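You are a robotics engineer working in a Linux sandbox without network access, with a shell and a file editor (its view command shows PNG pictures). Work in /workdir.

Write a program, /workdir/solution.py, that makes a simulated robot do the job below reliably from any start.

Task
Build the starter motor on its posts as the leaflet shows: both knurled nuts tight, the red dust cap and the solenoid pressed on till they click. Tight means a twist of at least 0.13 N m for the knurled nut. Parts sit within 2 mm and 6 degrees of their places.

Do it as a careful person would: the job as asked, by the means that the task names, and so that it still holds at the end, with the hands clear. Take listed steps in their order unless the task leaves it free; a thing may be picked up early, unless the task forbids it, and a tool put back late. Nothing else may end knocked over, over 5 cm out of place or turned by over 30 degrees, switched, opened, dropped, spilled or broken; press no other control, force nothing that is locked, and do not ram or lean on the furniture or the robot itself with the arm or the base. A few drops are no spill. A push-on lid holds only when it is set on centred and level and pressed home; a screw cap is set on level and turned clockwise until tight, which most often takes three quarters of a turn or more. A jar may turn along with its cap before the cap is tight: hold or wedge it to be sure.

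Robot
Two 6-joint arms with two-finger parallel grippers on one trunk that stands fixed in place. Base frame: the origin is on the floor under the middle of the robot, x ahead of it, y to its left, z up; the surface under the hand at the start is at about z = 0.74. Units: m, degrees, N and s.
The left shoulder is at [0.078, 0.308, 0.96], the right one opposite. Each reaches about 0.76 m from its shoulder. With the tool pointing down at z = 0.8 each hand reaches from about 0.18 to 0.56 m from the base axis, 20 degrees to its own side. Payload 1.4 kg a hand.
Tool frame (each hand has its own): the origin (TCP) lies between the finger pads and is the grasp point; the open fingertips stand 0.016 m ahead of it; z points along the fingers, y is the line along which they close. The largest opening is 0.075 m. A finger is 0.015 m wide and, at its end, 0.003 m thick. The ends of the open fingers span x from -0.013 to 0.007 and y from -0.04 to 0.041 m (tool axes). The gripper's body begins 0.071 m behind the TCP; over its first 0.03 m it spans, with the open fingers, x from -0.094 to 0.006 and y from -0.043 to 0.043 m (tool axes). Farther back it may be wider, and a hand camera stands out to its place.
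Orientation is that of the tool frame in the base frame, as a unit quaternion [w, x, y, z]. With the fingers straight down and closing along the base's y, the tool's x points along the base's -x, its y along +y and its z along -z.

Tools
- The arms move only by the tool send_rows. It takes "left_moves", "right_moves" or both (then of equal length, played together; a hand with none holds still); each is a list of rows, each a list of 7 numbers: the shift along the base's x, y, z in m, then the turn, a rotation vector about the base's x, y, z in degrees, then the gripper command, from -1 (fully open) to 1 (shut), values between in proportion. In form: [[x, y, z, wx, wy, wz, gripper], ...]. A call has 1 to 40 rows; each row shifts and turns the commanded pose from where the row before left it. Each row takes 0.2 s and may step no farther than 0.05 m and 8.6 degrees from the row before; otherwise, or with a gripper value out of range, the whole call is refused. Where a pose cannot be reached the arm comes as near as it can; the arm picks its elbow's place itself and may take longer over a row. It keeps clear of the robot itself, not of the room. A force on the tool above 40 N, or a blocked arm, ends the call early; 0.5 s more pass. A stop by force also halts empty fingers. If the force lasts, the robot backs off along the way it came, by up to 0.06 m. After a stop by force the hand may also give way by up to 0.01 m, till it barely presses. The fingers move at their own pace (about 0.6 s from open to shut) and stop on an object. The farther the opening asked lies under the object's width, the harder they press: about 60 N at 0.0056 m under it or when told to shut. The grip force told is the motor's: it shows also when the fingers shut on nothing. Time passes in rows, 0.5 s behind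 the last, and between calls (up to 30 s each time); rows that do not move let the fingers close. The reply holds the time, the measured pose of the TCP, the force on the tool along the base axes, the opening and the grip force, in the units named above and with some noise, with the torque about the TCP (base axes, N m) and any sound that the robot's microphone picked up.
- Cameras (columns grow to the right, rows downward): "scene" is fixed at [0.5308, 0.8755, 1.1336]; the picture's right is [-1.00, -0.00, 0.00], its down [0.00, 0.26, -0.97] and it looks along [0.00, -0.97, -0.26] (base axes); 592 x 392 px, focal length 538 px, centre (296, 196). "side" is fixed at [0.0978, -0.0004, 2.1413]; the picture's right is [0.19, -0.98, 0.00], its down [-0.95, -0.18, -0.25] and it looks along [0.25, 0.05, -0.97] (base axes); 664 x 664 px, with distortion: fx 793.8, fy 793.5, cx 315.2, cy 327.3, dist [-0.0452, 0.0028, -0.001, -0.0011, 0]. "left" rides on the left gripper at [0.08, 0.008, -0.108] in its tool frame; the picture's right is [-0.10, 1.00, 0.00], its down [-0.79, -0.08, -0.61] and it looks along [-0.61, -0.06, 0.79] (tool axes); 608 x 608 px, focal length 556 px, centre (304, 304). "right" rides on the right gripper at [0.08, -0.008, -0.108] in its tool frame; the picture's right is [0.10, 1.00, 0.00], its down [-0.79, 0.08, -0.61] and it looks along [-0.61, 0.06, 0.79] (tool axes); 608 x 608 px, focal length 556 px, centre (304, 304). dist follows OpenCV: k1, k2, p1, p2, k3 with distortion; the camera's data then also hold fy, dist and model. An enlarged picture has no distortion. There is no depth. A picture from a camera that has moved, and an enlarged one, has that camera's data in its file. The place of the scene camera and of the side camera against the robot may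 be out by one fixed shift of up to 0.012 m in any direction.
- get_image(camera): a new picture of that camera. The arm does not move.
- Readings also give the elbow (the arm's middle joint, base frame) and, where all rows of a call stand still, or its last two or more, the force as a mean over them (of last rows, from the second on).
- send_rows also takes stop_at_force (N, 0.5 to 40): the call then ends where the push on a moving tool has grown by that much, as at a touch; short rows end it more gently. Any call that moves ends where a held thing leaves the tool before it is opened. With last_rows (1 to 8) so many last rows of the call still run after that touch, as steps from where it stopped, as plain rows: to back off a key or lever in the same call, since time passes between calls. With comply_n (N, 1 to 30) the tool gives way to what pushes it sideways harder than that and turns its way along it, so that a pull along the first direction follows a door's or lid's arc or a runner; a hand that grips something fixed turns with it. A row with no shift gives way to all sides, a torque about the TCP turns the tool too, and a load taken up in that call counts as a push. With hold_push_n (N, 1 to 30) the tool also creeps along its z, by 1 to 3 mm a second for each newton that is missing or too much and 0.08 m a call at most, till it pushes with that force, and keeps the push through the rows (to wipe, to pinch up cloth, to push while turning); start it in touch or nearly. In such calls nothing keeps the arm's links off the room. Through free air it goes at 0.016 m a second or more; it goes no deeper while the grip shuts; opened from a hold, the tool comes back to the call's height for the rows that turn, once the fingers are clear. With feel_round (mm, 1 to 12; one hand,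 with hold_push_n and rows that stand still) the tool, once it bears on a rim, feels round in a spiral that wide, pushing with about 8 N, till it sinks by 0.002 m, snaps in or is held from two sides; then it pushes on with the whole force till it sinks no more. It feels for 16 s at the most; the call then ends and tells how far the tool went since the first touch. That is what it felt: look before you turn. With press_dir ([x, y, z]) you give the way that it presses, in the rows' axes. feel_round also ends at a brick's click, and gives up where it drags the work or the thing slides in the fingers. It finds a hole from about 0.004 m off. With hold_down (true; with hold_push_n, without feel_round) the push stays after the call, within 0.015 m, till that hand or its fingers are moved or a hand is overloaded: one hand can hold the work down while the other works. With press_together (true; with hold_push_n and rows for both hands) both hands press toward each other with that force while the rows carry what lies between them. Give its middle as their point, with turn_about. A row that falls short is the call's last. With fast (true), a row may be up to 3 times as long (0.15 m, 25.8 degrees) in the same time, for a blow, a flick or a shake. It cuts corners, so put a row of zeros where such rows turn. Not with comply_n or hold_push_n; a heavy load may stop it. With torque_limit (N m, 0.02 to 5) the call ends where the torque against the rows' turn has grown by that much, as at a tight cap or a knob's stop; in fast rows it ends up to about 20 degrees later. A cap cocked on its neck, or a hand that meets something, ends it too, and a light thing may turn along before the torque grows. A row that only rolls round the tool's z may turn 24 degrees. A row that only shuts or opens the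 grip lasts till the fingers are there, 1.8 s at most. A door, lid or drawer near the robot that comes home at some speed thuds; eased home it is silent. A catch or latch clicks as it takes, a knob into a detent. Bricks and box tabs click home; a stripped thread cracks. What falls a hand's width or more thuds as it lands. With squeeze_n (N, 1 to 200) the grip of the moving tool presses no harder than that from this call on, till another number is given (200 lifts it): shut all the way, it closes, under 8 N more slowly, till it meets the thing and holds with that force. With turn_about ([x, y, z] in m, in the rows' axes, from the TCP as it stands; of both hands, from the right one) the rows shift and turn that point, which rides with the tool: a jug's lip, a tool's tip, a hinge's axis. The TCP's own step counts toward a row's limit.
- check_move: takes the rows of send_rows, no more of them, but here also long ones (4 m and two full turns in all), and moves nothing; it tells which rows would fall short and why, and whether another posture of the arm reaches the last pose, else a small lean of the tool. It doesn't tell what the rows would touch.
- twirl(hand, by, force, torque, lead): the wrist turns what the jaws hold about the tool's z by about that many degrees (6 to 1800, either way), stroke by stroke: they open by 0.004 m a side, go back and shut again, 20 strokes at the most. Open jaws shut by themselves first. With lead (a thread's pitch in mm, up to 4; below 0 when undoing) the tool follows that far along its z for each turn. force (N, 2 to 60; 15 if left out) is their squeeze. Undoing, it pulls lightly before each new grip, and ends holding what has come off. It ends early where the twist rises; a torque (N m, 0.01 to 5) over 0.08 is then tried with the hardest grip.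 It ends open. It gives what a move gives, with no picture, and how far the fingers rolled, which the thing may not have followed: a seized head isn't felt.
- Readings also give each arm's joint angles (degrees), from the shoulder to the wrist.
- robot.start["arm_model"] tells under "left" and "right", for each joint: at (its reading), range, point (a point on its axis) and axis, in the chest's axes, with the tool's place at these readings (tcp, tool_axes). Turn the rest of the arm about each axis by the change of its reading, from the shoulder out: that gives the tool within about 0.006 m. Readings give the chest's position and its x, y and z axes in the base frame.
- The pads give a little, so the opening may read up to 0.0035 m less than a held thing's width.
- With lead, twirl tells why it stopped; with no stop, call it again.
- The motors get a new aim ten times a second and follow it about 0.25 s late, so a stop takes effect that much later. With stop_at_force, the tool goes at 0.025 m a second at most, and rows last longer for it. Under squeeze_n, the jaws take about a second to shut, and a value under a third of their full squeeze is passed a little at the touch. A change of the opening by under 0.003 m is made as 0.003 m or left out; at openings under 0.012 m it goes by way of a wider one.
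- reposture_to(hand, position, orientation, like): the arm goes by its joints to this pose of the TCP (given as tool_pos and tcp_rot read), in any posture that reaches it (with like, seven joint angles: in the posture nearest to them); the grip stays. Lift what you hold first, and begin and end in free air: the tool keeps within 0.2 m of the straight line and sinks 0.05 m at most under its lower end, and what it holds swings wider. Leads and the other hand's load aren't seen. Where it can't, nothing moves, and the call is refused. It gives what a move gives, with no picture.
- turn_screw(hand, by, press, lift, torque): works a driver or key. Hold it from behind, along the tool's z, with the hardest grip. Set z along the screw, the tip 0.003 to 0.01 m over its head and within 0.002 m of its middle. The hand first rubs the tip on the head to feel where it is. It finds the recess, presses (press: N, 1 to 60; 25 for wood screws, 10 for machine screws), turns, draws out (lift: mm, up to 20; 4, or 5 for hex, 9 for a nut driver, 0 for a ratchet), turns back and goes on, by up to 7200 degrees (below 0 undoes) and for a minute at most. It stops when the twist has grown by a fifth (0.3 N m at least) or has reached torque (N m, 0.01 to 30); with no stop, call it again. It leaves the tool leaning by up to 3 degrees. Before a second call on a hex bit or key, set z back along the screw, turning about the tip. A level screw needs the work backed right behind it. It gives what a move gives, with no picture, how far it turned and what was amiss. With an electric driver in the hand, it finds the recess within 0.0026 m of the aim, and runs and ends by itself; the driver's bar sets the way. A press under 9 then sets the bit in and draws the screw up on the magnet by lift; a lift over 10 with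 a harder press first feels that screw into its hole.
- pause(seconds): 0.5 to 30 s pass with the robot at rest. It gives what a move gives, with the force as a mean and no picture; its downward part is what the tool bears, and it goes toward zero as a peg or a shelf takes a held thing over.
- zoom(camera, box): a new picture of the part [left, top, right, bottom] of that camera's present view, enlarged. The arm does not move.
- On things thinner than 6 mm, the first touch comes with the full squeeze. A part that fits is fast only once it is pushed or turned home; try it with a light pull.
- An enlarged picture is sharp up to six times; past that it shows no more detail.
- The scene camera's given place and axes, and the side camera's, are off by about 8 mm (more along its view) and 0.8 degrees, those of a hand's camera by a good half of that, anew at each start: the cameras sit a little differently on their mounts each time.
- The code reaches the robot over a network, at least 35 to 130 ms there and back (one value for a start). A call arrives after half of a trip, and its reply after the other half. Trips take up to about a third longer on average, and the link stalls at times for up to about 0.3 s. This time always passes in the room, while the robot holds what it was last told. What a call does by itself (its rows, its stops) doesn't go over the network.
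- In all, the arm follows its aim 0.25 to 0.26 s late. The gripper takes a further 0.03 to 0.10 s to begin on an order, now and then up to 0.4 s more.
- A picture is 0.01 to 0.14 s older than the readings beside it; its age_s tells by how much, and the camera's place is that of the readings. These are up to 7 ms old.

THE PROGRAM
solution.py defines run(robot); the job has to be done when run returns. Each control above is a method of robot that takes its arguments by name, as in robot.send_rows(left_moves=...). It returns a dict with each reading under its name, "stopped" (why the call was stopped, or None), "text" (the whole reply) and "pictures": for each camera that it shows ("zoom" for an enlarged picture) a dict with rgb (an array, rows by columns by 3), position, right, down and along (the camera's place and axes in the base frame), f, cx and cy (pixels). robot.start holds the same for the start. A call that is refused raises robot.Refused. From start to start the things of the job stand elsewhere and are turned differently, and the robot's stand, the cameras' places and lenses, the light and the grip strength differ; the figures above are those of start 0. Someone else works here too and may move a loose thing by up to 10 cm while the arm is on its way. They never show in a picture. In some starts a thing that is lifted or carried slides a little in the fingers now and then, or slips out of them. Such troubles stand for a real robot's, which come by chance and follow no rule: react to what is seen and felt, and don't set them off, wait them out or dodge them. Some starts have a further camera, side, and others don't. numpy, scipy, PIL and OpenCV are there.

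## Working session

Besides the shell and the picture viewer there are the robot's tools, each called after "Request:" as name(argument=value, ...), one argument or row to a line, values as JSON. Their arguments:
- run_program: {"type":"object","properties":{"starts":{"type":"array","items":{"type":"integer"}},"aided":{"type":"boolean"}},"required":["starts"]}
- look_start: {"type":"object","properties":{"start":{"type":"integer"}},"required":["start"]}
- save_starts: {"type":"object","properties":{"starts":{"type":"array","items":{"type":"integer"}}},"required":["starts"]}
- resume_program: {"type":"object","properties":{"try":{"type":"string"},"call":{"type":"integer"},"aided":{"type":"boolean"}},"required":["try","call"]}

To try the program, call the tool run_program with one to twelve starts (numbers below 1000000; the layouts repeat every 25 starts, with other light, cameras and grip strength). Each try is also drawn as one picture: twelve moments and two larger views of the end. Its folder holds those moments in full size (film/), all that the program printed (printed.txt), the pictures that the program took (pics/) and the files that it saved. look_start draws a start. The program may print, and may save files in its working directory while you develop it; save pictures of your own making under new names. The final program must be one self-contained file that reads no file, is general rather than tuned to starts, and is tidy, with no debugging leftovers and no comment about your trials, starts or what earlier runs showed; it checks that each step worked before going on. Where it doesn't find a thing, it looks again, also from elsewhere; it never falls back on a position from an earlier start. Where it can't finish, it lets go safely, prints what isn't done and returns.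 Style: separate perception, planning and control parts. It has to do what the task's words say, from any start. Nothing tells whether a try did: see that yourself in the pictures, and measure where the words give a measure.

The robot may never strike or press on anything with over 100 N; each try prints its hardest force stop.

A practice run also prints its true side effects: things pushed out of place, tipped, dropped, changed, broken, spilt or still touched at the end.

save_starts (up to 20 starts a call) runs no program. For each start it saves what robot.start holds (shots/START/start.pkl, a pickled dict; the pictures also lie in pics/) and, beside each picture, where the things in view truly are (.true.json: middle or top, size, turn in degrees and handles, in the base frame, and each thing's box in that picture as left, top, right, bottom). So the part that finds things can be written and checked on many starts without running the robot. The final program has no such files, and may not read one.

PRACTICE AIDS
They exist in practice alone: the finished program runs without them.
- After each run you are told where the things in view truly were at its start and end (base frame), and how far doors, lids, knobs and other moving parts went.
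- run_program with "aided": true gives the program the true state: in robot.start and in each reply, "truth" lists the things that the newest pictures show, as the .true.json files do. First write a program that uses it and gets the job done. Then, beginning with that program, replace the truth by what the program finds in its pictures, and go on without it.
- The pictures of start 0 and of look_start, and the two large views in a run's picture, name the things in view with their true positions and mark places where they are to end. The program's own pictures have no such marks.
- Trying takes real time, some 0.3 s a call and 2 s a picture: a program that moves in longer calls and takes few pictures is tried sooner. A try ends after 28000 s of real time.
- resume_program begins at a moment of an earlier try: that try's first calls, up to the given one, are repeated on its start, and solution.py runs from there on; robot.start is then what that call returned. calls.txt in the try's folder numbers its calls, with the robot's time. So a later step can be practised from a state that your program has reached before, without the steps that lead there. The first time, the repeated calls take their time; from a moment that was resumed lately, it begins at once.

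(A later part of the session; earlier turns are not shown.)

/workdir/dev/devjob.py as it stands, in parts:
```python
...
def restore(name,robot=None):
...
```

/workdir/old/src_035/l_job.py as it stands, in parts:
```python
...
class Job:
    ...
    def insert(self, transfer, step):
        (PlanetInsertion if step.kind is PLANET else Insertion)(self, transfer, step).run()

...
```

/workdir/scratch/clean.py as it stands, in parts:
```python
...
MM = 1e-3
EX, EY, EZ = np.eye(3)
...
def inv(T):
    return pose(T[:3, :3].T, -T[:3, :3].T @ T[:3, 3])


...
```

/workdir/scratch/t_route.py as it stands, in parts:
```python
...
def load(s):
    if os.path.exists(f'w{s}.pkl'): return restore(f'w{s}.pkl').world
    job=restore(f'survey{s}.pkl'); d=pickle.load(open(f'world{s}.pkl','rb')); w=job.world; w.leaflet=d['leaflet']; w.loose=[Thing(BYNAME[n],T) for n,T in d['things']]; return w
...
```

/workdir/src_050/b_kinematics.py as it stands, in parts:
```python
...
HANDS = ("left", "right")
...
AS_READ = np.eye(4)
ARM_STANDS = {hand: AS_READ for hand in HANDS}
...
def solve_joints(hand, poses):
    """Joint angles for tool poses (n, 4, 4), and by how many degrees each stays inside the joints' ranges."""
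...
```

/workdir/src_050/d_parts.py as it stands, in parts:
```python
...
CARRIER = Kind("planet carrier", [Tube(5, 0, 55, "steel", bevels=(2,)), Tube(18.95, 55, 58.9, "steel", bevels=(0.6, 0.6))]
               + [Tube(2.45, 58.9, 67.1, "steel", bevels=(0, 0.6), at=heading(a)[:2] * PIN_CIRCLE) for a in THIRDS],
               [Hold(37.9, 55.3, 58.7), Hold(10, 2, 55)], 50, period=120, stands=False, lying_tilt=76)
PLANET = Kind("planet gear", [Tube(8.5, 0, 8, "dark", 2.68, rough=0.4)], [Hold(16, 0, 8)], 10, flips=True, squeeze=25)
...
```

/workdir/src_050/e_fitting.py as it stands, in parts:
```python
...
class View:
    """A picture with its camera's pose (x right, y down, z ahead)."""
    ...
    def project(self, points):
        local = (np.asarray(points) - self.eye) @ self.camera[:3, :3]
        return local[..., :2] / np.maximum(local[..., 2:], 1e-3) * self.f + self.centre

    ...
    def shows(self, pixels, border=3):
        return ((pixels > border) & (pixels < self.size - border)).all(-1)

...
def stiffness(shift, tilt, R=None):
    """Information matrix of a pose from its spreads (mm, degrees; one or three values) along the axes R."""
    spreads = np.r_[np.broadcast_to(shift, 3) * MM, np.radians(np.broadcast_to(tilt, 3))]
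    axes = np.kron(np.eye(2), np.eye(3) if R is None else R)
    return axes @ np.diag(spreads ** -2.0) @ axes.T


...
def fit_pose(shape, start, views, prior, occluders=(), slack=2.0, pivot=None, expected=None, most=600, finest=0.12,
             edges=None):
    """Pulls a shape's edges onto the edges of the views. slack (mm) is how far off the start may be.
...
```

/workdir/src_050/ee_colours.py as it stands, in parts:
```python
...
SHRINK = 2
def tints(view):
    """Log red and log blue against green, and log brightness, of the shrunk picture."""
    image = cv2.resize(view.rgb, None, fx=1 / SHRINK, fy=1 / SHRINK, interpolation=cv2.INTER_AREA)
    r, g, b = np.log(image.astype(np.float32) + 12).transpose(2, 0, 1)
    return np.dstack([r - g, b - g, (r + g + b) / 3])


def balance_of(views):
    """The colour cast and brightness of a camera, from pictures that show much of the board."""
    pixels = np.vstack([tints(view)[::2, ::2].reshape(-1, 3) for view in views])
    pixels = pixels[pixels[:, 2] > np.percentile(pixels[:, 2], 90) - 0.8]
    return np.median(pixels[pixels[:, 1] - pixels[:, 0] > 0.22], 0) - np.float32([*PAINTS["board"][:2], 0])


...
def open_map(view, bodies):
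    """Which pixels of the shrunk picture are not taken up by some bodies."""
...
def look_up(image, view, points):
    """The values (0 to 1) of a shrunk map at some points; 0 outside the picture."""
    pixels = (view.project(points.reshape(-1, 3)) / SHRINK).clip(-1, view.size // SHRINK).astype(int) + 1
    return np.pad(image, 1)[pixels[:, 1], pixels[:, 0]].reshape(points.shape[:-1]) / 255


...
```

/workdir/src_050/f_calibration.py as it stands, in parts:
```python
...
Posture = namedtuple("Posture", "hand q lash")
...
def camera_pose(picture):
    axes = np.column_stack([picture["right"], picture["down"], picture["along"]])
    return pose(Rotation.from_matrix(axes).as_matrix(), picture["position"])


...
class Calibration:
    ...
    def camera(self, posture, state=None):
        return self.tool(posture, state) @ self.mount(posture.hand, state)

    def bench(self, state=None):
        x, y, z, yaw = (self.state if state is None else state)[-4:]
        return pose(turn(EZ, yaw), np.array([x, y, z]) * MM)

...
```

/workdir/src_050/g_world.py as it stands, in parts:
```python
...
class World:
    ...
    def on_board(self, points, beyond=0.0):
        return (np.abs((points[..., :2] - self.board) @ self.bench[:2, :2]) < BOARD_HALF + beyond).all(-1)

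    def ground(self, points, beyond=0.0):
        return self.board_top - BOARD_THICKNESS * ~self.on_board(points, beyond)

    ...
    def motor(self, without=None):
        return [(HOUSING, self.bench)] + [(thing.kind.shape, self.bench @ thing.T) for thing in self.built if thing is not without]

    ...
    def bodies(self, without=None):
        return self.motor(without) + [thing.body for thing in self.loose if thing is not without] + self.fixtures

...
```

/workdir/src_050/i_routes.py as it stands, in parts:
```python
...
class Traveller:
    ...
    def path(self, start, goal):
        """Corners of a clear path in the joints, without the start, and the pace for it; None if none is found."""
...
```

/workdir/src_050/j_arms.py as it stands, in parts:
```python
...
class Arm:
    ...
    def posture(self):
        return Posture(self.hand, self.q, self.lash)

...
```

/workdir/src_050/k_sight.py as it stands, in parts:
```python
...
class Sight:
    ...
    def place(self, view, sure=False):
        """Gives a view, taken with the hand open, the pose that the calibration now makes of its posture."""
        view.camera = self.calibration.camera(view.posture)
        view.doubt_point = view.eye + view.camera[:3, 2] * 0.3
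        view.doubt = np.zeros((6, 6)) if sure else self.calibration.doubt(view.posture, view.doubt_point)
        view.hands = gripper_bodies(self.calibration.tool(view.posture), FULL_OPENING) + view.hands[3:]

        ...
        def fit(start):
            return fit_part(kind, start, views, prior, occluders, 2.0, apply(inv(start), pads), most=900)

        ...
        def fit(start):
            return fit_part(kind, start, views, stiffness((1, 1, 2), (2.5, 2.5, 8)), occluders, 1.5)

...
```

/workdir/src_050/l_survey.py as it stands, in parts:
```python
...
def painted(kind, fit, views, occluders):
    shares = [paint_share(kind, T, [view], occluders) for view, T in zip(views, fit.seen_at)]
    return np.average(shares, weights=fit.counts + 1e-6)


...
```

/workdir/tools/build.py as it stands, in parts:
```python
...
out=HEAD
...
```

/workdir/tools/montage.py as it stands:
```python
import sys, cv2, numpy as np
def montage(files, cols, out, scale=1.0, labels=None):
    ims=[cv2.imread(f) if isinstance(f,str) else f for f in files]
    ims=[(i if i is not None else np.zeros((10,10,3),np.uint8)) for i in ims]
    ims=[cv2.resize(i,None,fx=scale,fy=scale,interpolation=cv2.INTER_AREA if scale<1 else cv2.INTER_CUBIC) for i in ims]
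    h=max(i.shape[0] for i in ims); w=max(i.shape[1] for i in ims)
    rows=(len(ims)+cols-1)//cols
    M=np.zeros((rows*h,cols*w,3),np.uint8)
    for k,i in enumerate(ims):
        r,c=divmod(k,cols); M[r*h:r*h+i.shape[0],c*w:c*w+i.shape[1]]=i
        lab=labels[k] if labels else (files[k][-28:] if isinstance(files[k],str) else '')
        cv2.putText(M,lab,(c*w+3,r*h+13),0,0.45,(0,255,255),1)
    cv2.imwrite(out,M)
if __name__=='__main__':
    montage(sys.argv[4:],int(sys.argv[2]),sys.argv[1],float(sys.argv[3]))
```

```bash
cd /workdir; cat src/f_calibration.py; sed -n 1,140p src/k_sight.py; grep -n "posture" src/j_arms.py
```

```text
from ee_colours import *
from b_kinematics import *

Posture = namedtuple("Posture", "hand q lash")
USUAL_PLAY = 0.13
ARM_SCATTER = np.diag([(0.55 * MM) ** 2] * 3 + [math.radians(0.14) ** 2] * 3)


def camera_pose(picture):
    axes = np.column_stack([picture["right"], picture["down"], picture["along"]])
    return pose(Rotation.from_matrix(axes).as_matrix(), picture["position"])


def view_of(picture, camera=None):
    return View(picture["rgb"], picture["f"], (picture["cx"], picture["cy"]),
                camera_pose(picture) if camera is None else camera)


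class Calibration:
    """Where the hands, their cameras and the bench truly are, learnt from pictures by a Kalman filter.

    For each hand the state holds the joints' offsets (degrees), the play of the first joint (degrees), the error of the
    camera's mount and that of the arm's stand (mm, degrees); then come the bench's position (mm) and turn (degrees)."""

    SPREADS = [0.6, 0.5, 0.6, 2, 2, 2, 0.04] + [3, 3, 5.5, 0.3, 0.3, 0.3] + [9, 2.5, 2, 0.25, 0.4]

    def __init__(self, start):
        self.given_mounts = {hand: inv(arm_chain(hand, joint_reading(start, hand), AS_READ)[0])
                             @ camera_pose(start["pictures"][hand]) for hand in HANDS}
        usual = [np.r_[0, 0, 0.4, np.zeros(13), 0.2 * SIDE[hand], -0.75] for hand in HANDS]
        self.covariance = np.diag(np.square(2 * self.SPREADS + [200, 200, 2, 10], dtype=float))
        self.adopt(np.r_[usual[0], usual[1], 400, 0, (TABLE_HEIGHT + BOARD_THICKNESS) / MM + 1, 0])

    def adopt(self, state):
        self.state = state
        ARM_STANDS.update({hand: self.stand(hand) for hand in HANDS})

    def share(self, hand):
        return np.arange(len(self.SPREADS)) + len(self.SPREADS) * HANDS.index(hand)

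    def of_hand(self, hand, state=None):
        return (self.state if state is None else state)[self.share(hand)]

    def offsets(self, hand, q, lash=0.0, state=None):
        """By how much the true angles of the joints exceed their readings."""
        mine = self.of_hand(hand, state)
        return mine[:6] + sag(hand, q) - np.eye(6)[0] * lash * (USUAL_PLAY + mine[6])

    def mount(self, hand, state=None):
        mine = self.of_hand(hand, state)
        return self.given_mounts[hand] @ pose(rot(np.radians(mine[10:13])), mine[7:10] * MM)

    def mount_spread(self, hand):
        return math.sqrt(self.covariance.diagonal()[self.share(hand)[7:10]].max())

    def stand(self, hand, state=None):
        mine = self.of_hand(hand, state)
        return nudged(AS_READ, np.r_[mine[13:16] * MM, np.radians(mine[16:]), 0], SHOULDER * [1, SIDE[hand], 1])

    def tool(self, posture, state=None):
        hand, q, lash = posture
        return arm_chain(hand, q + self.offsets(hand, q, lash, state), self.stand(hand, state))[0]

    def camera(self, posture, state=None):
        return self.tool(posture, state) @ self.mount(posture.hand, state)

    def bench(self, state=None):
        x, y, z, yaw = (self.state if state is None else state)[-4:]
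        return pose(turn(EZ, yaw), np.array([x, y, z]) * MM)

    def guess_bench(self, T):
        self.state[[-4, -3, -1]] = *T[:2, 3] / MM, yaw_of(T[:3, 0])

    def slopes(self, error_of, state, hand):
        error, slopes = error_of(state), np.zeros((6, len(state)))
        for k in [*self.share(hand), -4, -3, -2, -1]:
            slopes[:, k] = (error_of(state + 0.01 * np.eye(len(state))[k]) - error) / 0.01
        return error, slopes

    def correct(self, error_of, noise, hand):
        """Takes in one measurement unless it is far out. Tells whether it did."""
        state = self.state
        for _ in range(2):
            error, slopes = self.slopes(error_of, state, hand)
            error = error + slopes @ (self.state - state)
            weight = np.linalg.inv(slopes @ self.covariance @ slopes.T + noise)
            gain = self.covariance @ slopes.T @ weight
            state = self.state - gain @ error
        if error @ weight @ error > 60:
            return False
        self.adopt(state)
        self.covariance = self.covariance - gain @ slopes @ self.covariance
        return True

    def learn_bench(self, view, fit):
        """Learns from where a hand's camera saw the housing or the board."""
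        seen = inv(view.camera) @ fit.T
        return self.correct(lambda state: motion_between(self.camera(view.posture, state) @ seen, self.bench(state), fit.point),
                            fit.covariance(fit.point) + ARM_SCATTER, view.posture.hand)

    def learn_mount(self, hand, camera, fit):
        """Learns from where a camera, taken to sit at a pose in the tool frame, saw its own fingers."""
        seen = inv(camera) @ fit.T
        return self.correct(lambda state: motion_between(self.mount(hand, state) @ seen, np.eye(4), fit.point),
                            fit.covariance(fit.point), hand)

    def doubt(self, posture, point):
        """Covariance of where a hand's camera puts a point against the bench."""
        seen = inv(self.camera(posture)) @ self.bench()
        _, slopes = self.slopes(lambda state: motion_between(self.camera(posture, state) @ seen, self.bench(state), point),
                                self.state, posture.hand)
        return slopes @ self.covariance @ slopes.T + ARM_SCATTER


def finger_pair(width):
    """The ends of both fingers as one shape in the tool frame."""
    return Shape([solid.placed(pose(p=EY * side * width / 2)) for side in (-1, 1) for solid in FINGERS[side].solids[:4]])


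def fit_fingers(view, width, reach):
    """Finds a hand's own fingers in a view whose camera pose is given in the tool frame."""
    shape = finger_pair(width)
    points, tangents, rough, contour = seen_edges(shape, np.eye(4), view, most=2000)
    keep = contour & (points[:, 2] > -45 * MM)
    edges = [e[keep] for e in (points, tangents, rough, contour)]
    starts = []
    for nearer in np.linspace(-reach, reach, 7) * MM:
        T = pose(p=unit(view.eye) * nearer)
        merit, shift = slide_search(shape, T, view, reach, edges=edges, grain=0.4)
        starts.append((merit, slid(T, view, shift, T[:3, 3])))
    start = max(starts, key=lambda s: s[0])[1]
    return fit_pose(shape, start, [view], stiffness(12, 0.4), slack=1.5, pivot=view.eye, expected=np.eye(4), edges=edges)
from j_arms import *


def other(hand):
    return HANDS[1 - HANDS.index(hand)]


def is_seated(kind, T, seat):
    x, y, z, *_ = motion_between(seat, T, seat[:3, 3]) / MM
    if kind in (FRAME, BRUSH_PLATE) and abs(wrap(yaw_of(T[:3, 0]) - yaw_of(seat[:3, 0]), kind.period)) > 5.5:
        return False
    return math.hypot(x, y) < (6 if kind is PLANET else 2.3) and z < 1.7 and angle_between(T[:3, 2], EZ) < 4.5


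def fit_part(kind, start, views, prior, occluders, slack, pivot=None, expected=None, most=600):
    """Fits a part that is seen from near by. However they are turned, a planet is fitted tooth for tooth, and the
    field frame by its label."""
    pivot, expected = kind.shape.middle if pivot is None else pivot, start if expected is None else expected

    def refit(shape, T, motion):
        return fit_pose(shape, T @ motion, views, prior, occluders, 1.0, apply(inv(motion), pivot), expected @ motion, most)

    fit = fit_pose(kind.shape, start, views, prior, occluders, slack, pivot, expected, most)
    if kind is PLANET:
        motions = spins(np.arange(3) * TOOTH_PITCH / 3)
        return max((refit(TOOTHED_PLANET, T, motion) for T in (fit.T, start) for motion in motions), key=lambda fit: fit.score)
    if kind is FRAME and fit.score > 0.4:
        by, flip, _ = label_turn(fit, views, occluders)
        if by or flip:
            turned = refit(kind.shape, fit.T, pose(turn(EZ, by)) @ (end_for_end(kind) if flip else np.eye(4)))
            return turned if (turned.scores > fit.scores - 0.07).all() else fit
    return fit


class Sight:
    """Takes pictures with the hands' cameras and measures in them."""

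    def __init__(self, robot, rig, calibration, world):
        self.robot, self.rig, self.calibration, self.world = robot, rig, calibration, world
        self.lenses, self.balances = {hand: view_of(robot.start["pictures"][hand]) for hand in HANDS}, {}

    def would_show(self, hand, tool, width, thing):
        """The share of a loose part that a hand's camera would see from a pose."""
        lens = self.lenses[hand]
        view = View(lens.rgb, lens.f, lens.centre, tool @ self.calibration.mount(hand))
        points = apply(thing.T, thing.kind.shape.skin[::len(thing.kind.shape.skin) // 60 + 1])
        occluders = self.world.bodies(without=thing) + gripper_bodies(tool, width)
        return (view.shows(view.project(points), 25) & ~hidden(view.eye, points, occluders)).mean()

    def picture(self, hand, around=None, radius=0.0):
        """A view from a hand's camera, enlarged to a radius round a point where that gains much."""
        camera = self.calibration.camera(self.rig.arms[hand].posture)
        lens, picture = self.lenses[hand], None
        if around is not None:
            whole = View(lens.rgb, lens.f, lens.centre, camera)
            half = max(radius / whole.pixel_size(around), lens.size.min() / 8)
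            if half < 0.36 * lens.size.min():
                middle = np.clip(whole.project(around), half, lens.size - half)
                picture = self.robot.zoom(camera=hand, box=np.r_[middle - half, middle + half].tolist())["pictures"]["zoom"]
        if picture is None:
            picture = self.robot.get_image(camera=hand)["pictures"][hand]
        view = view_of(picture, self.calibration.camera(self.rig.arms[hand].posture))
        view.posture, view.balance = self.rig.arms[hand].posture, self.balances.get(hand)
        view.doubt_point = view.eye + view.camera[:3, 2] * 0.15 if around is None else around
        view.doubt = self.calibration.doubt(view.posture, view.doubt_point)
        view.hands = self.hands(hand)
        return view

    def hands(self, hand):
        """The hands as far as they can hide things from the camera of one of them."""
        return [body for side in (hand, other(hand)) for body in self.rig.bodies(side)[:3]] + [(CAMERA_BODY, self.rig.tool(other(hand)))]

    def loads(self):
        return [body for hand in HANDS for body in self.rig.bodies(hand)[3:]]

    def learn_fingers(self, hand, view):
        camera = self.calibration.mount(hand)
        fit = fit_fingers(View(view.rgb, view.f, view.centre, camera), self.rig.arms[hand].width,
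                          1 + 2.5 * self.calibration.mount_spread(hand))
        return fit.score > 0.7 and self.calibration.learn_mount(hand, camera, fit)

    def search_housing(self, view):
        """Finds the housing in a view though it may be far from where it is expected."""
        bench, starts = self.calibration.bench(), []
        middle = apply(bench, HOUSING.middle)
        reach = min(6 + 3 * math.sqrt(self.calibration.doubt(view.posture, middle).diagonal()[:3].max()) / MM, 80)
        for roll, scale in itertools.product((-5, -2.5, 0, 2.5, 5), (0.9, 0.95, 1, 1.05, 1.1)) if reach > 15 else [(0, 1)]:
            T = shifted(turned_about(bench, turn(middle - view.eye, roll), middle), (middle - view.eye) * (scale - 1))
            merit, shift = slide_search(HOUSING, T, view, reach, grain=1.5, most=200)
            starts.append((merit, swung(T, view, shift, apply(T, HOUSING.middle))))
        starts.sort(key=lambda start: -start[0])
        fit = max((fit_pose(HOUSING, T, [view], stiffness(30, 6), slack=5) for _, T in starts[:3]), key=lambda fit: fit.score)
        return fit_pose(HOUSING, fit.T, [view], stiffness(30, 6), slack=1, most=1200)

    def learn_housing(self, view):
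        """Calibrates with a view of the bare housing. Tells whether it showed the housing well."""
        self.place(view, sure=True)
        if len(seen_edges(HOUSING, self.calibration.bench(), view)[0]) < 250:
            return False
        fit = self.search_housing(view)
        note("housing", hand=view.posture.hand, fit=fit, moved=motion_between(self.calibration.bench(), fit.T, fit.point))
        return fit.score > 0.55 and fit.count > 250 and self.calibration.learn_bench(view, fit)

    def learn_board(self, view):
        """Calibrates with the edges of the board that a view shows: first those of its colour, then all."""
        self.place(view, sure=True)
        bench = self.calibration.bench()
        occluders = [(HOUSING, bench)]
        points = seen_edges(BOARD_TOP, bench, view, occluders)[0]
        if len(points) < 25:
            return False
        blue = cv2.resize(paint_map(view, "board") // 2 + 60, tuple(view.size.tolist()))
        coloured = View(np.dstack([blue] * 3), view.f, view.centre, view.camera)
        coloured.hands = view.hands
        fit = fit_pose(BOARD_TOP, bench, [coloured], stiffness(10, 1.5), occluders, 9, points.mean(0), finest=2)
        fit = fit_pose(BOARD_TOP, fit.T, [view], stiffness(30, 6), occluders, 1.5, points.mean(0))
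        note("board", hand=view.posture.hand, fit=fit, moved=motion_between(bench, fit.T, fit.point))
        return fit.score > 0.6 and self.calibration.learn_bench(view, fit)

    def place(self, view, sure=False):
        """Gives a view, taken with the hand open, the pose that the calibration now makes of its posture."""
        view.camera = self.calibration.camera(view.posture)
        view.doubt_point = view.eye + view.camera[:3, 2] * 0.3
        view.doubt = np.zeros((6, 6)) if sure else self.calibration.doubt(view.posture, view.doubt_point)
        view.hands = gripper_bodies(self.calibration.tool(view.posture), FULL_OPENING) + view.hands[3:]

    def anchor(self, view, without=None):
        """Corrects a view's pose, and with it its hand's, by where it shows the motor. Tells whether it could."""
        world, shape, arm = self.world, self.world.motor_shape(without), self.rig.arms[view.posture.hand]
        doubt, view.doubt = view.doubt, np.zeros((6, 6))
        pivot = apply(inv(world.bench), view.doubt_point)
        occluders = self.loads() + [thing.body for thing in world.loose] + world.fixtures
        unsure = [thing for thing in world.built if thing.kind in LOOSELY_SEATED] + [without] * bool(without)
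        occluders += [(thing.kind.shape, world.bench @ thing.T) for thing in unsure]
        expected = inv(arm.fix) @ world.bench
        _, shift = slide_search(shape, expected, view, 5, occluders, grain=0.5, most=400)
        start = swung(expected, view, shift, view.doubt_point)
        fit = fit_pose(shape, start, [view], np.linalg.inv(4 * doubt), occluders, 1.5, pivot, world.bench, most=1200)
        view.anchored = fit.score > 0.52 and fit.count > 80
        view.doubt = fit.covariance(view.doubt_point) if view.anchored else doubt
68:    def posture(self):
128:        return arm.fix @ self.calibration.tool(arm.posture)
159:            self.take_reply(self.robot.reposture_to(hand=hand, position=tool[:3, 3].tolist(), like=np.insert(order, 2, 0).tolist(),
256:            rates = jacobian(hand, self.joints(hand), apply(self.calibration.tool(arm.posture), point))
```

```bash
cd /workdir/runs/050_start89/pics; python3 /workdir/tools/montage.py /workdir/scratch/o.png 5 0.42 058_zoom.png 065_zoom.png 067_zoom.png 074_zoom.png 090_zoom.png 092_zoom.png 107_zoom.png 126_zoom.png 142_zoom.png 156_zoom.png 322_zoom.png 325_zoom.png 587_zoom.png 591_zoom.png 659_zoom.png; sed -n 1,60p ../../051_start89/notes.txt | cut -c1-170 | grep -v candidate
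```

```text
  1 4.8 housing hand left score [0.81] n [1440] moved [-8.33  0.44 -5.23  1.49  0.91 -1.95]
  2 8.5 housing hand left score [0.79] n [1668] moved [ 0.22 -0.4  -0.57 -0.   -0.22  0.04]
  3 11.4 housing hand left score [0.82] n [1481] moved [-0.2  -0.2   0.5   0.36 -0.09  0.02]
  4 11.4 board hand left score [0.74] n [62] moved [-0.3  -0.35  0.03  0.1   0.17  0.04]
  5 11.4 board hand left score [0.86] n [105] moved [ 0.6  -0.28  0.11 -0.1  -0.06  0.01]
  6 11.4 board hand left score [0.83] n [88] moved [ 0.61 -1.22 -0.31  0.28 -0.11  0.16]
  7 18.0 housing hand right score [0.69] n [1486] moved [-2.39 -9.44 -7.12 -1.19  1.48 -1.96]
  8 22.9 housing hand right score [0.77] n [1671] moved [-0.29  1.35  0.82  0.27 -0.38  0.24]
  9 26.1 housing hand right score [0.7] n [1485] moved [ 1.19  0.45  0.31  0.   -0.08 -0.13]
 10 26.1 board hand right score [0.75] n [69] moved [ 0.2  -0.67 -0.44  0.01  0.27 -0.26]
 11 26.1 board hand right score [0.73] n [90] moved [-0.61 -0.82 -0.98 -0.04 -0.6   0.05]
 12 26.1 board hand right score [0.79] n [83] moved [ 0.48 -0.99  0.61 -0.1   0.43 -0.24]
 13 29.5 board hand right score [0.85] n [185] moved [-1.53  0.71  0.37 -0.12 -0.09  0.02]
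 14 32.0 board hand right score [0.86] n [80] moved [ 0.85 -0.36  0.15 -0.14  0.13  0.15]
 15 35.2 housing hand right score [0.71] n [520] moved [-1.06 -0.11 -1.75  2.04 -0.7  -0.77]
 16 35.2 board hand right score [0.87] n [175] moved [ 0.17 -1.05 -1.73  0.1  -0.97 -0.1 ]
 17 40.3 board hand left score [0.81] n [132] moved [ 0.96  0.21  1.94 -0.06 -0.21 -0.04]
 18 43.8 board hand left score [0.77] n [65] moved [-0.09  1.49  0.    0.48 -0.01  0.08]
 19 46.6 housing hand left score [0.78] n [1506] moved [-1.01 -1.98  1.65 -0.42 -0.08  0.09]
 20 46.6 board hand left score [0.81] n [121] moved [-0.32 -2.19  0.76 -0.08 -0.08  0.07]
 21 51.2 board hand left score [0.78] n [155] moved [ 1.52  1.99 -1.76  0.15 -0.05  0.02]
 22 55.3 housing hand left score [0.78] n [1674] moved [ 0.33  0.04 -0.3  -0.37  0.18  0.21]
 23 55.3 board hand left score [0.77] n [103] moved [ 0.31 -0.19 -0.97 -0.26  0.15  0.11]
 24 61.0 board hand right score [0.86] n [55] moved [-0.01 -0.87  0.02  0.09 -0.03 -0.05]
 25 71.2 board hand left score [0.98] n [33] moved [ 0.36  0.96 -0.17 -0.    0.03  0.07]
 26 74.0 housing hand left score [0.8] n [1615] moved [-0.96 -1.58  0.68  0.   -0.1  -0.03]
 27 74.0 board hand left score [0.77] n [118] moved [-0.54 -3.09  0.23  0.17 -0.04 -0.12]
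 28 77.2 board hand left score [0.85] n [184] moved [ 2.39 -0.05 -8.5   1.26 -3.19  0.17]
 53 77.2 found missing [] doubtful [('knurled nut', np.float64(0.74))]
 59 116.5 found missing [] doubtful []
 60 116.5 found missing [] doubtful []
```

View /workdir/scratch/o.png

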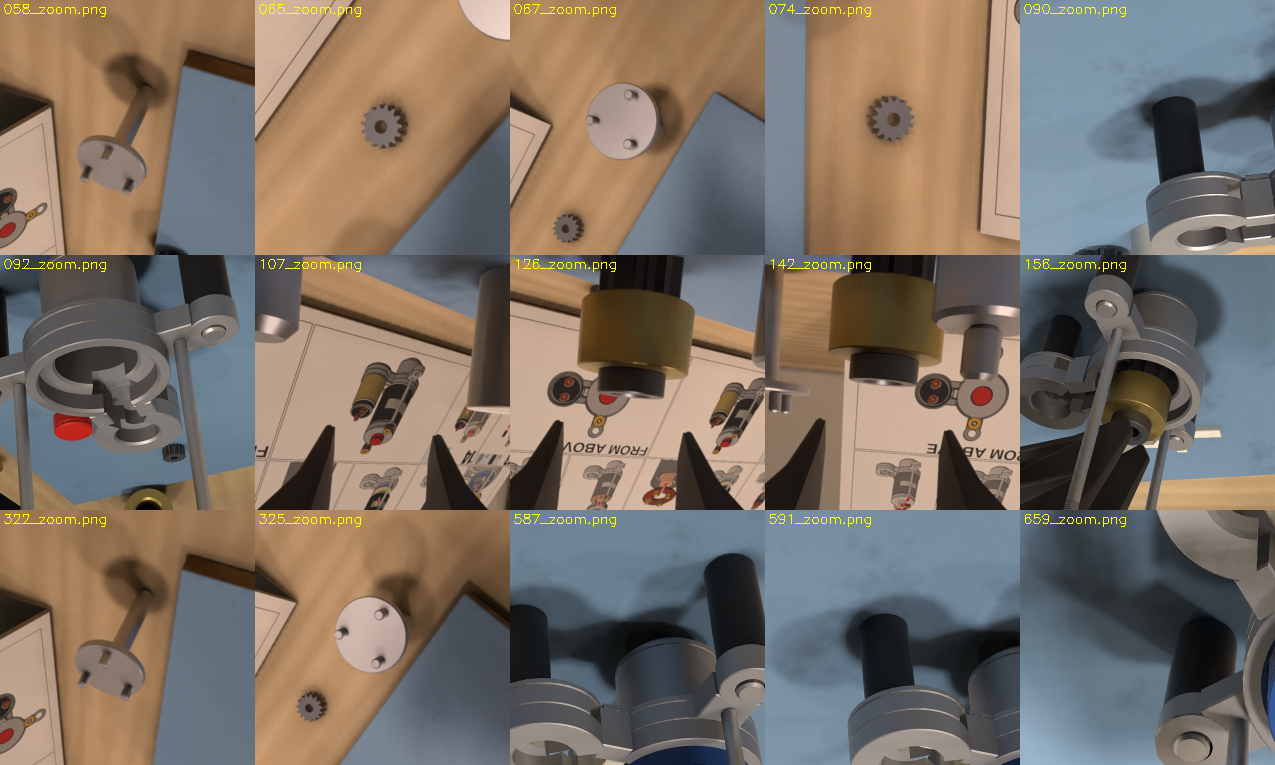

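```bash
cd /workdir; cat src/ee_colours.py; sed -n 62,72p src/j_arms.py; grep -n "^def solve_joints" -A6 src/b_kinematics.py
```

```text
from e_fitting import *

# For each paint its tint (log red and log blue against green), how far that spreads, and the range of its log
# brightness, all as a camera shows them once its balance has been set by the board.
PAINTS = {"board": (-0.165, 0.2, 0.04, -0.6, 0.35), "wood": (0.167, -0.2, 0.04, -0.6, 0.4),
          "white": (0.04, 0.02, 0.07, -0.25, 1), "steel": (0.035, 0.05, 0.1, -0.6, 1), "dark": (0.02, 0.07, 0.13, -1.7, 0),
          "black": (0, 0.1, 0.13, -3, -0.9), "brass": (0.15, -0.44, 0.11, -1.1, 1), "gold": (0.27, -0.68, 0.16, -1.2, 1),
          "copper": (0.6, -0.43, 0.17, -1.5, 1), "brown": (0.75, -0.28, 0.13, -1.3, 1), "blue": (-0.46, 0.62, 0.15, -1.6, 1),
          "red": (1.15, 0, 0.25, -1.7, 1)}
SHRINK = 2


def tints(view):
    """Log red and log blue against green, and log brightness, of the shrunk picture."""
    image = cv2.resize(view.rgb, None, fx=1 / SHRINK, fy=1 / SHRINK, interpolation=cv2.INTER_AREA)
    r, g, b = np.log(image.astype(np.float32) + 12).transpose(2, 0, 1)
    return np.dstack([r - g, b - g, (r + g + b) / 3])


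def balance_of(views):
    """The colour cast and brightness of a camera, from pictures that show much of the board."""
    pixels = np.vstack([tints(view)[::2, ::2].reshape(-1, 3) for view in views])
    pixels = pixels[pixels[:, 2] > np.percentile(pixels[:, 2], 90) - 0.8]
    return np.median(pixels[pixels[:, 1] - pixels[:, 0] > 0.22], 0) - np.float32([*PAINTS["board"][:2], 0])


def likeness(colours, paint):
    """How much some tints are like a paint, from 0 to 1."""
    red, blue, spread, darkest, brightest = PAINTS[paint]
    r, b, light = colours.transpose(2, 0, 1)
    return np.exp(-0.5 * (((r - red) ** 2 + (b - blue) ** 2) / spread ** 2 + ((light - light.clip(darkest, brightest)) / 0.15) ** 2))


def paint_map(view, paint):
    """How surely each pixel of the shrunk picture shows a paint rather than the ground or something else."""
    if paint not in view.paint_maps:
        colours = tints(view) - view.balance
        mine, ground = likeness(colours, paint), sum(likeness(colours, name) for name in ("board", "wood") if name != paint)
        view.paint_maps[paint] = (mine / (mine + 3 * ground + 0.08) * 255).astype(np.uint8)
    return view.paint_maps[paint]


def open_map(view, bodies):
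    """Which pixels of the shrunk picture are not taken up by some bodies."""
    mask = np.full(tuple(view.size[::-1] // SHRINK), 255, np.uint8)
    for shape, T in [*bodies, *view.hands]:
        for points in shape.hulls():
            points = apply(T, points)
            points = points[(points - view.eye) @ view.camera[:3, 2] > 0.01]
            if len(points) > 2:
                cv2.fillConvexPoly(mask, cv2.convexHull((view.project(points) / SHRINK).clip(-9000, 9000).astype(np.int32)), 0)
    return cv2.erode(mask, np.ones((3, 3), np.uint8))


def look_up(image, view, points):
    """The values (0 to 1) of a shrunk map at some points; 0 outside the picture."""
    pixels = (view.project(points.reshape(-1, 3)) / SHRINK).clip(-1, view.size // SHRINK).astype(int) + 1
    return np.pad(image, 1)[pixels[:, 1], pixels[:, 0]].reshape(points.shape[:-1]) / 255


def paints_seen(kind, T, views, occluders):
    """For each paint of a part at a pose: how surely the views show it at points where they should.

    Steel walls are left out, since they only mirror the ground."""
    shape, seen = kind.shape, {}
    for view in views:
        eye = apply(inv(T), view.eye)
        depth, solid = shape.cast(eye, shape.bulk())
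        met = np.isfinite(depth)
        local = eye + (shape.bulk()[met] - eye) * depth[met, None]
        paints = np.array(shape.paints)[solid[met]]
        if kind is FRAME:
            paints[LABEL.covers(local)] = "white"
        points = apply(T, local)
        shown = view.shows(view.project(points)) & ~hidden(view.eye, points, [*occluders, *view.hands])
        shown &= (paints != "steel") | (shape.distance(local + T[2, :3] * MM) > 0.4 * MM)
        for paint in set(paints[shown].tolist()):
            seen.setdefault(paint, []).extend(look_up(paint_map(view, paint), view, points[shown & (paints == paint)]))
    return list(seen.values())


def paint_share(kind, T, views, occluders):
    """How much of what the views would show of a part at a pose has that part's paints."""
    return np.mean(sum(paints_seen(kind, T, views, occluders), []) or 0.0)


def least_paint_share(kind, T, views, occluders):
    """The same for that one of its main paints which shows the least."""
    seen = paints_seen(kind, T, views, occluders)
    return min((np.mean(values) for values in seen if len(values) > 0.3 * max(map(len, seen))), default=0.0)


def label_turn(fit, views, occluders):
    """The turn that brings the label of a fitted field frame to where some views show it, whether the frame has to go
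    end for end as well, and whether the views leave no doubt of that turn."""
    turns, heights = np.arange(-180, 180, 3), np.arange(19.5, 61) * MM
    normals = np.array([heading(LABEL.middle + a) for a in turns])
    votes = np.zeros((len(turns), len(heights)))
    for view, T in zip(views, fit.seen_at):
        points = apply(T, normals[:, None] * LABEL.r + np.outer(heights, EZ))
        facing = ((view.eye - points) * (normals @ T[:3, :3].T)[:, None]).sum(2) / np.linalg.norm(view.eye - points, axis=2)
        pixels = view.project(points)
        shown = (facing > 0.15) & view.shows(pixels)
        shown[shown] = ~hidden(view.eye, points[shown], [*occluders, *view.hands])
        columns, rows = pixels.clip(0, view.size - 1).astype(int).transpose(2, 0, 1)
        light = np.log(view.rgb[rows, columns].mean(2) + 12)
        plain = shown & (np.abs(heights - FRAME.height / 2) > 14 * MM)
        light -= (light * plain).sum(1, keepdims=True) / np.maximum(plain.sum(1, keepdims=True), 1)
        votes += np.clip(4 * light - 1, -1, 1) * shown * facing * (plain.sum(1, keepdims=True) > 2)
    band = (heights > LABEL.z0) & (heights < LABEL.z1)
    windows = np.abs(wrap(turns[:, None] - turns)) < LABEL.half
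    ways = [windows @ votes[:, rows].mean(1) - 0.01 * np.abs(turns) for rows in (band, band[::-1])]
    likelier = int(fit.T[2, 2] < -0.7)
    flip = 1 - likelier if ways[1 - likelier].max() > 1.1 * max(ways[likelier].max(), 0) + 0.3 else likelier
    merits = ways[flip]
    best = turns[merits.argmax()]
    return best, flip, merits.max() > max(merits[np.abs(wrap(turns - best)) > 10].max() + 0.5, 0.5)

    @property
    def weight(self):
        return self.load.kind.grams * 9.81e-3 if self.load else 0.0

    @property
    def posture(self):
        return Posture(self.hand, self.q, self.lash)

    @property
    def strain(self):
40:def solve_joints(hand, poses):
41-    """Joint angles for tool poses (n, 4, 4), and by how many degrees each stays inside the joints' ranges."""
42-    poses = inv(ARM_STANDS[hand]) @ np.asarray(poses).reshape(-1, 4, 4)
43-    side = SIDE[hand]
44-    x, z = poses[:, :3, 0], poses[:, :3, 2]
45-    hinge = poses[:, :3, 3] + poses[:, :3, :3] @ WRIST_IN_TOOL - SHOULDER * [1, side, 1]
46-    yaw = np.arctan2(hinge[:, 1], hinge[:, 0])
```

```bash
cd /workdir/scratch; cat > replay.py <<'E'
"""views of a clean run, posed by the calibration of a dev run on the same start"""
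import sys; sys.path.insert(0,'/workdir/dev')
import os; os.chdir('/workdir/scratch')
from devjob import *
def clean_views(run,job,numbers=None):
    d='/workdir/runs/'+run; cal=job.calibration; out={}
    calls=[l.split() for l in open(d+'/calls.txt')]
    for f in sorted(glob.glob(d+'/pics/*.png')):
        n=int(os.path.basename(f).split('_')[0])
        if n==0 or (numbers and n not in numbers): continue
        j=json.load(open(f[:-4]+'.json')); cam=camera_pose(j); best=None
        for h in HANDS:
            if 'zoom' not in f and h not in f: continue
            keep=dict(ARM_STANDS); ARM_STANDS.update({k:AS_READ for k in HANDS})
            q,m=solve_joints(h,cam@inv(cal.given_mounts[h])); ARM_STANDS.update(keep)
            if best is None or m[0]>best[2]: best=h,q[0],m[0]
        h,q,_=best
        if 'zoom' in f and numbers and isinstance(numbers,dict) and numbers[n]:
            h=numbers[n]; keep=dict(ARM_STANDS); ARM_STANDS.update({k:AS_READ for k in HANDS}); q=solve_joints(h,cam@inv(cal.given_mounts[h]))[0][0]; ARM_STANDS.update(keep)
        p=Posture(h,q,0); v=View(cv2.imread(f)[:,:,::-1].copy(),j['f'],(j['cx'],j['cy']),cal.camera(p)); v.posture=p; v.hands=[]; v.balance=job.sight.balances[h]; job.sight.place(v); out[n]=v
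    return out
E
cat > t_89.py <<'E'
from replay import *
job=restore('/workdir/runs/051_start89/find060.pkl'); w=job.world
print(job.sight.balances)
V=clean_views('050_start89',job,{n:('right' if n>56 else None) for n in range(1,76)})
print([(n,v.posture.hand) for n,v in V.items()])
print('left',balance_of([V[n] for n in (3,6,8)]),'right',balance_of([V[n] for n in (12,15,17)]))
truth=restore('/workdir/runs/051_start89/s0.pkl').world
job=restore('/workdir/runs/051_start89/find060.pkl')
for t in truth.loose:
    if t.kind in (CARRIER,PLANET):
        print(t.kind.name,(t.middle/MM).round())
        for n,v in V.items():
            if v.shows(v.project(t.middle),20):
                occ=truth.bodies(without=t); fit=fit_pose(t.kind.shape,t.T,[v],stiffness((4,4,1),(6,6,15)),occ,2.5)
                u=(v.project(t.middle+EZ*t.kind.height*.4+EX*.005)/SHRINK).astype(int); c=(tints(v)-v.balance)[u[1],u[0]]
                print('  ',n,v.posture.hand,'score %.2f n %d paint %.2f'%(fit.score,fit.count,painted(t.kind,fit,[v],occ)),c)
E
python3 t_89.py
```

```text
{'left': array([ 0.01, -0.09,  5.06], dtype=float32), 'right': array([0.05, 0.01, 4.67], dtype=float32)}
[(3, 'left'), (6, 'left'), (8, 'left'), (12, 'right'), (15, 'right'), (17, 'right'), (20, 'right'), (22, 'right'), (25, 'right'), (29, 'left'), (31, 'left'), (34, 'left'), (36, 'left'), (39, 'left'), (41, 'left'), (45, 'right'), (48, 'right'), (52, 'left'), (54, 'left'), (58, 'right'), (61, 'right'), (63, 'right'), (65, 'right'), (67, 'right'), (70, 'right'), (72, 'right'), (74, 'right')]
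left [ 0.01 -0.09  5.06] right [0.05 0.1  4.67]
planet carrier [ 625. -150.  773.]
   3 left score 0.00 n 0 paint 0.00 [ 0.1   0.01 -0.96]
   6 left score 0.00 n 0 paint 0.00 [ 0.08 -0.02 -0.63]
   8 left score 0.65 n 430 paint 0.91 [0.05 0.04 0.01]
   20 right score 0.60 n 429 paint 0.78 [ 0.08 -0.09  0.41]
   22 right score 0.57 n 423 paint 0.79 [ 0.08 -0.08  0.44]
   39 left score 0.67 n 352 paint 0.92 [ 0.04  0.07 -0.16]
   45 right score 0.60 n 427 paint 0.76 [ 0.08 -0.09  0.46]
   58 right score 0.36 n 419 paint 0.70 [ 0.08 -0.07  0.26]
   67 right score 0.81 n 421 paint 0.85 [ 0.07 -0.07  0.43]
planet gear [640. -74. 743.]
   3 left score 0.94 n 104 paint 0.81 [ 0.06  0.03 -0.31]
   6 left score 0.97 n 103 paint 0.84 [ 0.04  0.07 -0.3 ]
   8 left score 0.91 n 103 paint 0.83 [ 0.07  0.03 -0.25]
   12 right score 0.00 n 0 paint 0.00 [ 0.11 -0.17 -0.93]
   20 right score 0.82 n 104 paint 0.46 [ 0.11 -0.09 -0.31]
   22 right score 0.89 n 103 paint 0.55 [ 0.09 -0.07  0.07]
   31 left score 0.00 n 0 paint 0.00 [ 0.04  0.07 -0.42]
   39 left score 0.95 n 88 paint 0.83 [ 0.04  0.08 -0.51]
   45 right score 0.65 n 103 paint 0.33 [ 0.1  -0.11  0.09]
   58 right score 0.00 n 0 paint 0.00 [ 0.08 -0.09  0.29]
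   65 right score 0.70 n 112 paint 0.66 [ 0.16 -0.16 -0.28]
   67 right score 0.70 n 110 paint 0.67 [ 0.07 -0.04  0.02]
   74 right score 0.75 n 113 paint 0.70 [ 0.05 -0.05  0.07]
planet gear [ 414. -116.  755.]
   6 left score 0.96 n 104 paint 0.84 [ 0.03  0.1  -0.43]
   8 left score 0.97 n 104 paint 0.86 [ 0.03  0.07 -0.6 ]
   20 right score 0.89 n 103 paint 0.88 [ 0.07 -0.04 -0.08]
   34 left score 0.96 n 104 paint 0.84 [ 0.03  0.08 -0.47]
   39 left score 0.94 n 103 paint 0.81 [-0.    0.13 -0.59]
   45 right score 0.86 n 104 paint 0.88 [ 0.04 -0.04 -0.03]
   52 left score 0.00 n 0 paint 0.00 [ 0.12  0.03 -1.51]
   54 left score 0.98 n 103 paint 0.82 [-0.11  0.17 -0.73]
planet gear [277.   5. 743.]
   6 left score 0.89 n 23 paint 0.50 [ 0.08 -0.04 -0.79]
   25 right score 0.78 n 108 paint 0.71 [ 0.08 -0.08  0.05]
   34 left score 0.84 n 41 paint 0.82 [ 0.03  0.07 -0.61]
   39 left score 0.00 n 0 paint 0.00 [ 0.09 -0.01 -1.09]
   52 left score 0.97 n 104 paint 0.72 [ 0.02  0.08 -0.59]
   54 left score 0.97 n 103 paint 0.75 [ 0.05  0.02 -0.66]
   61 right score 0.44 n 86 paint 0.28 [ 0.19 -0.3  -1.  ]
   63 right score 0.43 n 104 paint 0.24 [ 0.15 -0.27 -0.63]
   72 right score 0.70 n 103 paint 0.60 [ 0.06 -0.05 -0.24]
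```

```bash
cd /workdir/scratch; cat t_sv.py; python3 - <<'E'
import glob,os
out=[]
for d in sorted(glob.glob('/workdir/runs/04[0-9]_start*')+glob.glob('/workdir/runs/05*')):
    f=sorted(glob.glob(d+'/find*.pkl'))
    if f and os.path.exists(d+'/s0.pkl'): out.append(f[0][14:])
print(len(out)); open('surveys.txt','w').write('\n'.join(out)+'\n'); print(' '.join(out))
E
cd /workdir/runs/050_start89/pics; python3 /workdir/tools/montage.py /workdir/scratch/o.png 4 0.5 003_left.png 012_right.png 015_right.png 017_right.png 020_right.png 022_right.png 025_right.png 039_left.png
```

```text
from t_f50 import *
import glob
for f in sys.argv[1:]:
    job,w,V=prep(f); area=job.saved['area']; kinds=list(job.saved['kinds']); known=list(w.loose); t0=time.time()
    if len(sys.argv)>3: devnote.HOOK[0]=lambda *a,**k:None
    for sure,b in ((0.62,1),(0,2)):
        kinds,h=find_things(w,kinds,V,area,b)
        d=[t for t in w.loose if t not in known and sure and not is_certain(t,sure,V,w)]
        print(f,b,'missing',[k.name for k in kinds],'doubt',[(t.kind.name,round(float(t.score),2)) for t in d],'hunch',[(t.kind.name,(t.middle/MM).round()) for t in h],'%.0fs'%(time.time()-t0),flush=True)
        if b==2: print('    ',[(t.kind.name,(t.middle/MM).round(),round(float(t.score),2)) for t in w.loose if t not in known])
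        for t in d: w.loose.remove(t); kinds.append(t.kind)
        known=list(w.loose)
59
040_start11/find056.pkl 040_start12/find055.pkl 040_start16/find068.pkl 040_start17/find058.pkl 040_start18/find076.pkl 040_start19/find058.pkl 040_start20/find069.pkl 040_start21/find063.pkl 040_start23/find076.pkl 040_start8/find057.pkl 041_start112/find059.pkl 041_start31/find078.pkl 041_start33/find056.pkl 041_start36/find057.pkl 041_start38/find077.pkl 041_start39/find057.pkl 041_start41/find072.pkl 041_start42/find055.pkl 041_start43/find061.pkl 041_start44/find061.pkl 041_start47/find058.pkl 041_start48/find069.pkl 043_start25/find055.pkl 043_start26/find060.pkl 043_start27/find064.pkl 043_start28/find055.pkl 043_start29/find060.pkl 043_start30/find061.pkl 043_start32/find058.pkl 043_start34/find061.pkl 043_start35/find065.pkl 043_start40/find074.pkl 043_start45/find058.pkl 043_start46/find065.pkl 045_start56/find064.pkl 045_start58/find062.pkl 045_start61/find056.pkl 045_start63/find075.pkl 045_start64/find064.pkl 045_start66/find055.pkl 045_start67/find057.pkl 045_start68/find064.pkl 045_start69/find062.pkl 045_start72/find062.pkl 045_start73/find063.pkl 045_start74/find068.pkl 049_start50/find060.pkl 049_start52/find062.pkl 049_start59/find065.pkl 049_start65/find053.pkl 049_start70/find063.pkl 049_start71/find065.pkl 049_start76/find063.pkl 049_start78/find059.pkl 049_start79/find059.pkl 049_start81/find065.pkl 049_start84/find054.pkl 049_start86/find056.pkl 051_start89/find060.pkl
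```

View /workdir/scratch/o.png

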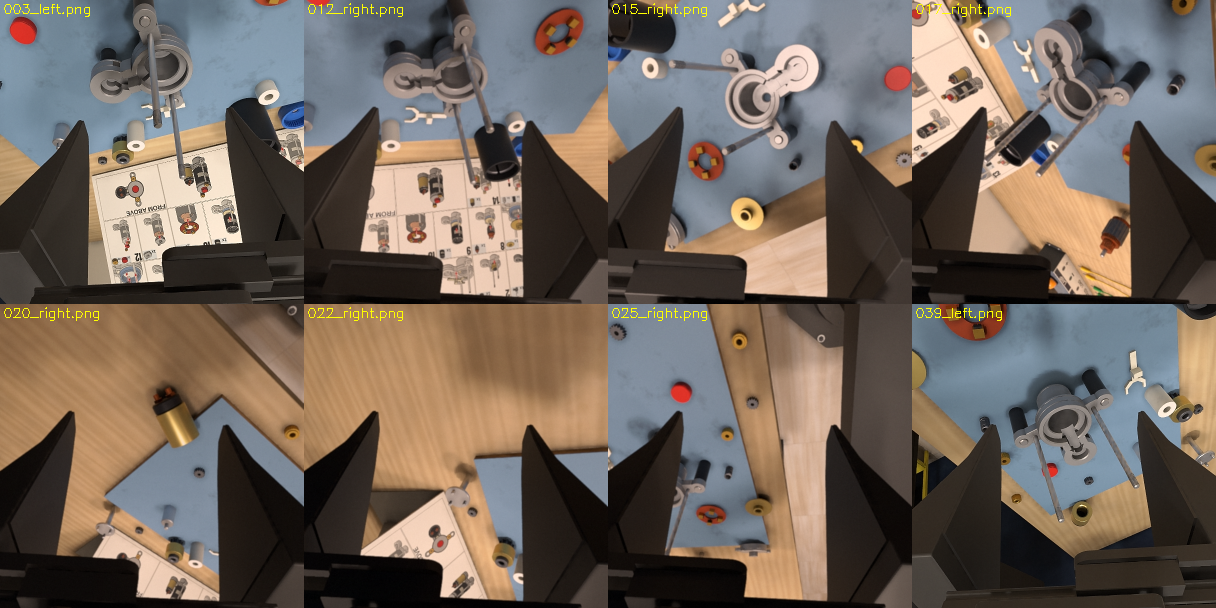

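```bash
cd /workdir/scratch; cat > t_bal.py <<'E'
from replay import *
def samples(view,w):
    xs,ys=np.meshgrid(np.arange(-0.2,0.21,0.005),np.arange(-0.4,0.4,0.005)); xy=w.board+np.c_[xs.ravel(),ys.ravel()]@w.bench[:2,:2].T
    P=np.c_[xy,w.ground(xy)]; free=look_up(open_map(view,w.motor()),view,P)>0.5
    u=(view.project(P[free])/SHRINK).astype(int); c=tints(view)[u[:,1],u[:,0]]
    return c[w.on_board(P[free],-0.01)],c[~w.on_board(P[free],0.015)&(np.abs(xs.ravel()[free])<0.15)]
if __name__=='__main__':
  job=restore('/workdir/runs/051_start89/find060.pkl'); w=job.world
  for run in ('050_start89','051_start89'):
    V=clean_views(run,job,{n:None for n in range(1,56)})
    for n,v in V.items():
        b,d=samples(v,w); print(run[:3],n,v.posture.hand[0],len(b),np.median(b,0),np.percentile(b[:,1],[10,90]),len(d),np.median(d,0) if len(d) else '','old',balance_of([v]))
E
python3 t_bal.py 2>&1 | grep " r "; python3 t_bal.py 2>&1 | grep " l " | head -5
```

```text
050 12 r 2895 [-0.09  0.09  4.96] [0.03 0.11] 147 [ 0.25 -0.31  5.1 ] old [ 0.06 -0.08  4.67]
050 15 r 3012 [-0.07  0.08  5.01] [0.04 0.1 ] 128 [ 0.24 -0.31  5.  ] old [-0.24  0.29  4.65]
050 17 r 2321 [-0.09  0.09  5.04] [0.05 0.1 ] 540 [ 0.25 -0.31  5.18] old [0.02 0.18 4.72]
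050 20 r 1696 [-0.09  0.1   5.02] [0.08 0.1 ] 1210 [ 0.25 -0.32  4.99] old [ 0.06 -0.06  4.7 ]
050 22 r 408 [-0.08  0.1   5.06] [0.08 0.1 ] 763 [ 0.25 -0.3   5.02] old [nan nan nan]
050 25 r 2690 [-0.09  0.09  4.95] [0.07 0.1 ] 1169 [ 0.24 -0.27  4.82] old [ 0.06 -0.08  4.73]
050 45 r 1330 [-0.09  0.1   5.05] [0.09 0.1 ] 1320 [ 0.25 -0.32  5.03] old [ 0.06 -0.06  4.73]
    r = func(a, **kwargs)
050 3 l 2772 [-0.15  0.11  5.05] [0.09 0.11] 145 [ 0.19 -0.31  5.07] old [ 0.01 -0.09  5.04]
050 6 l 2955 [-0.15  0.1   5.09] [0.08 0.11] 541 [ 0.19 -0.31  5.12] old [ 0.01 -0.1   5.08]
050 8 l 2570 [-0.15  0.11  5.1 ] [0.08 0.11] 162 [ 0.19 -0.32  5.07] old [ 0.01 -0.09  5.06]
050 29 l 1152 [-0.15  0.1   4.97] [0.06 0.11] 1320 [ 0.19 -0.3   5.12] old [ 0.01 -0.1   4.97]
050 31 l 644 [-0.15  0.1   4.96] [0.09 0.11] 0  old [ 0.01 -0.1   4.95]
```

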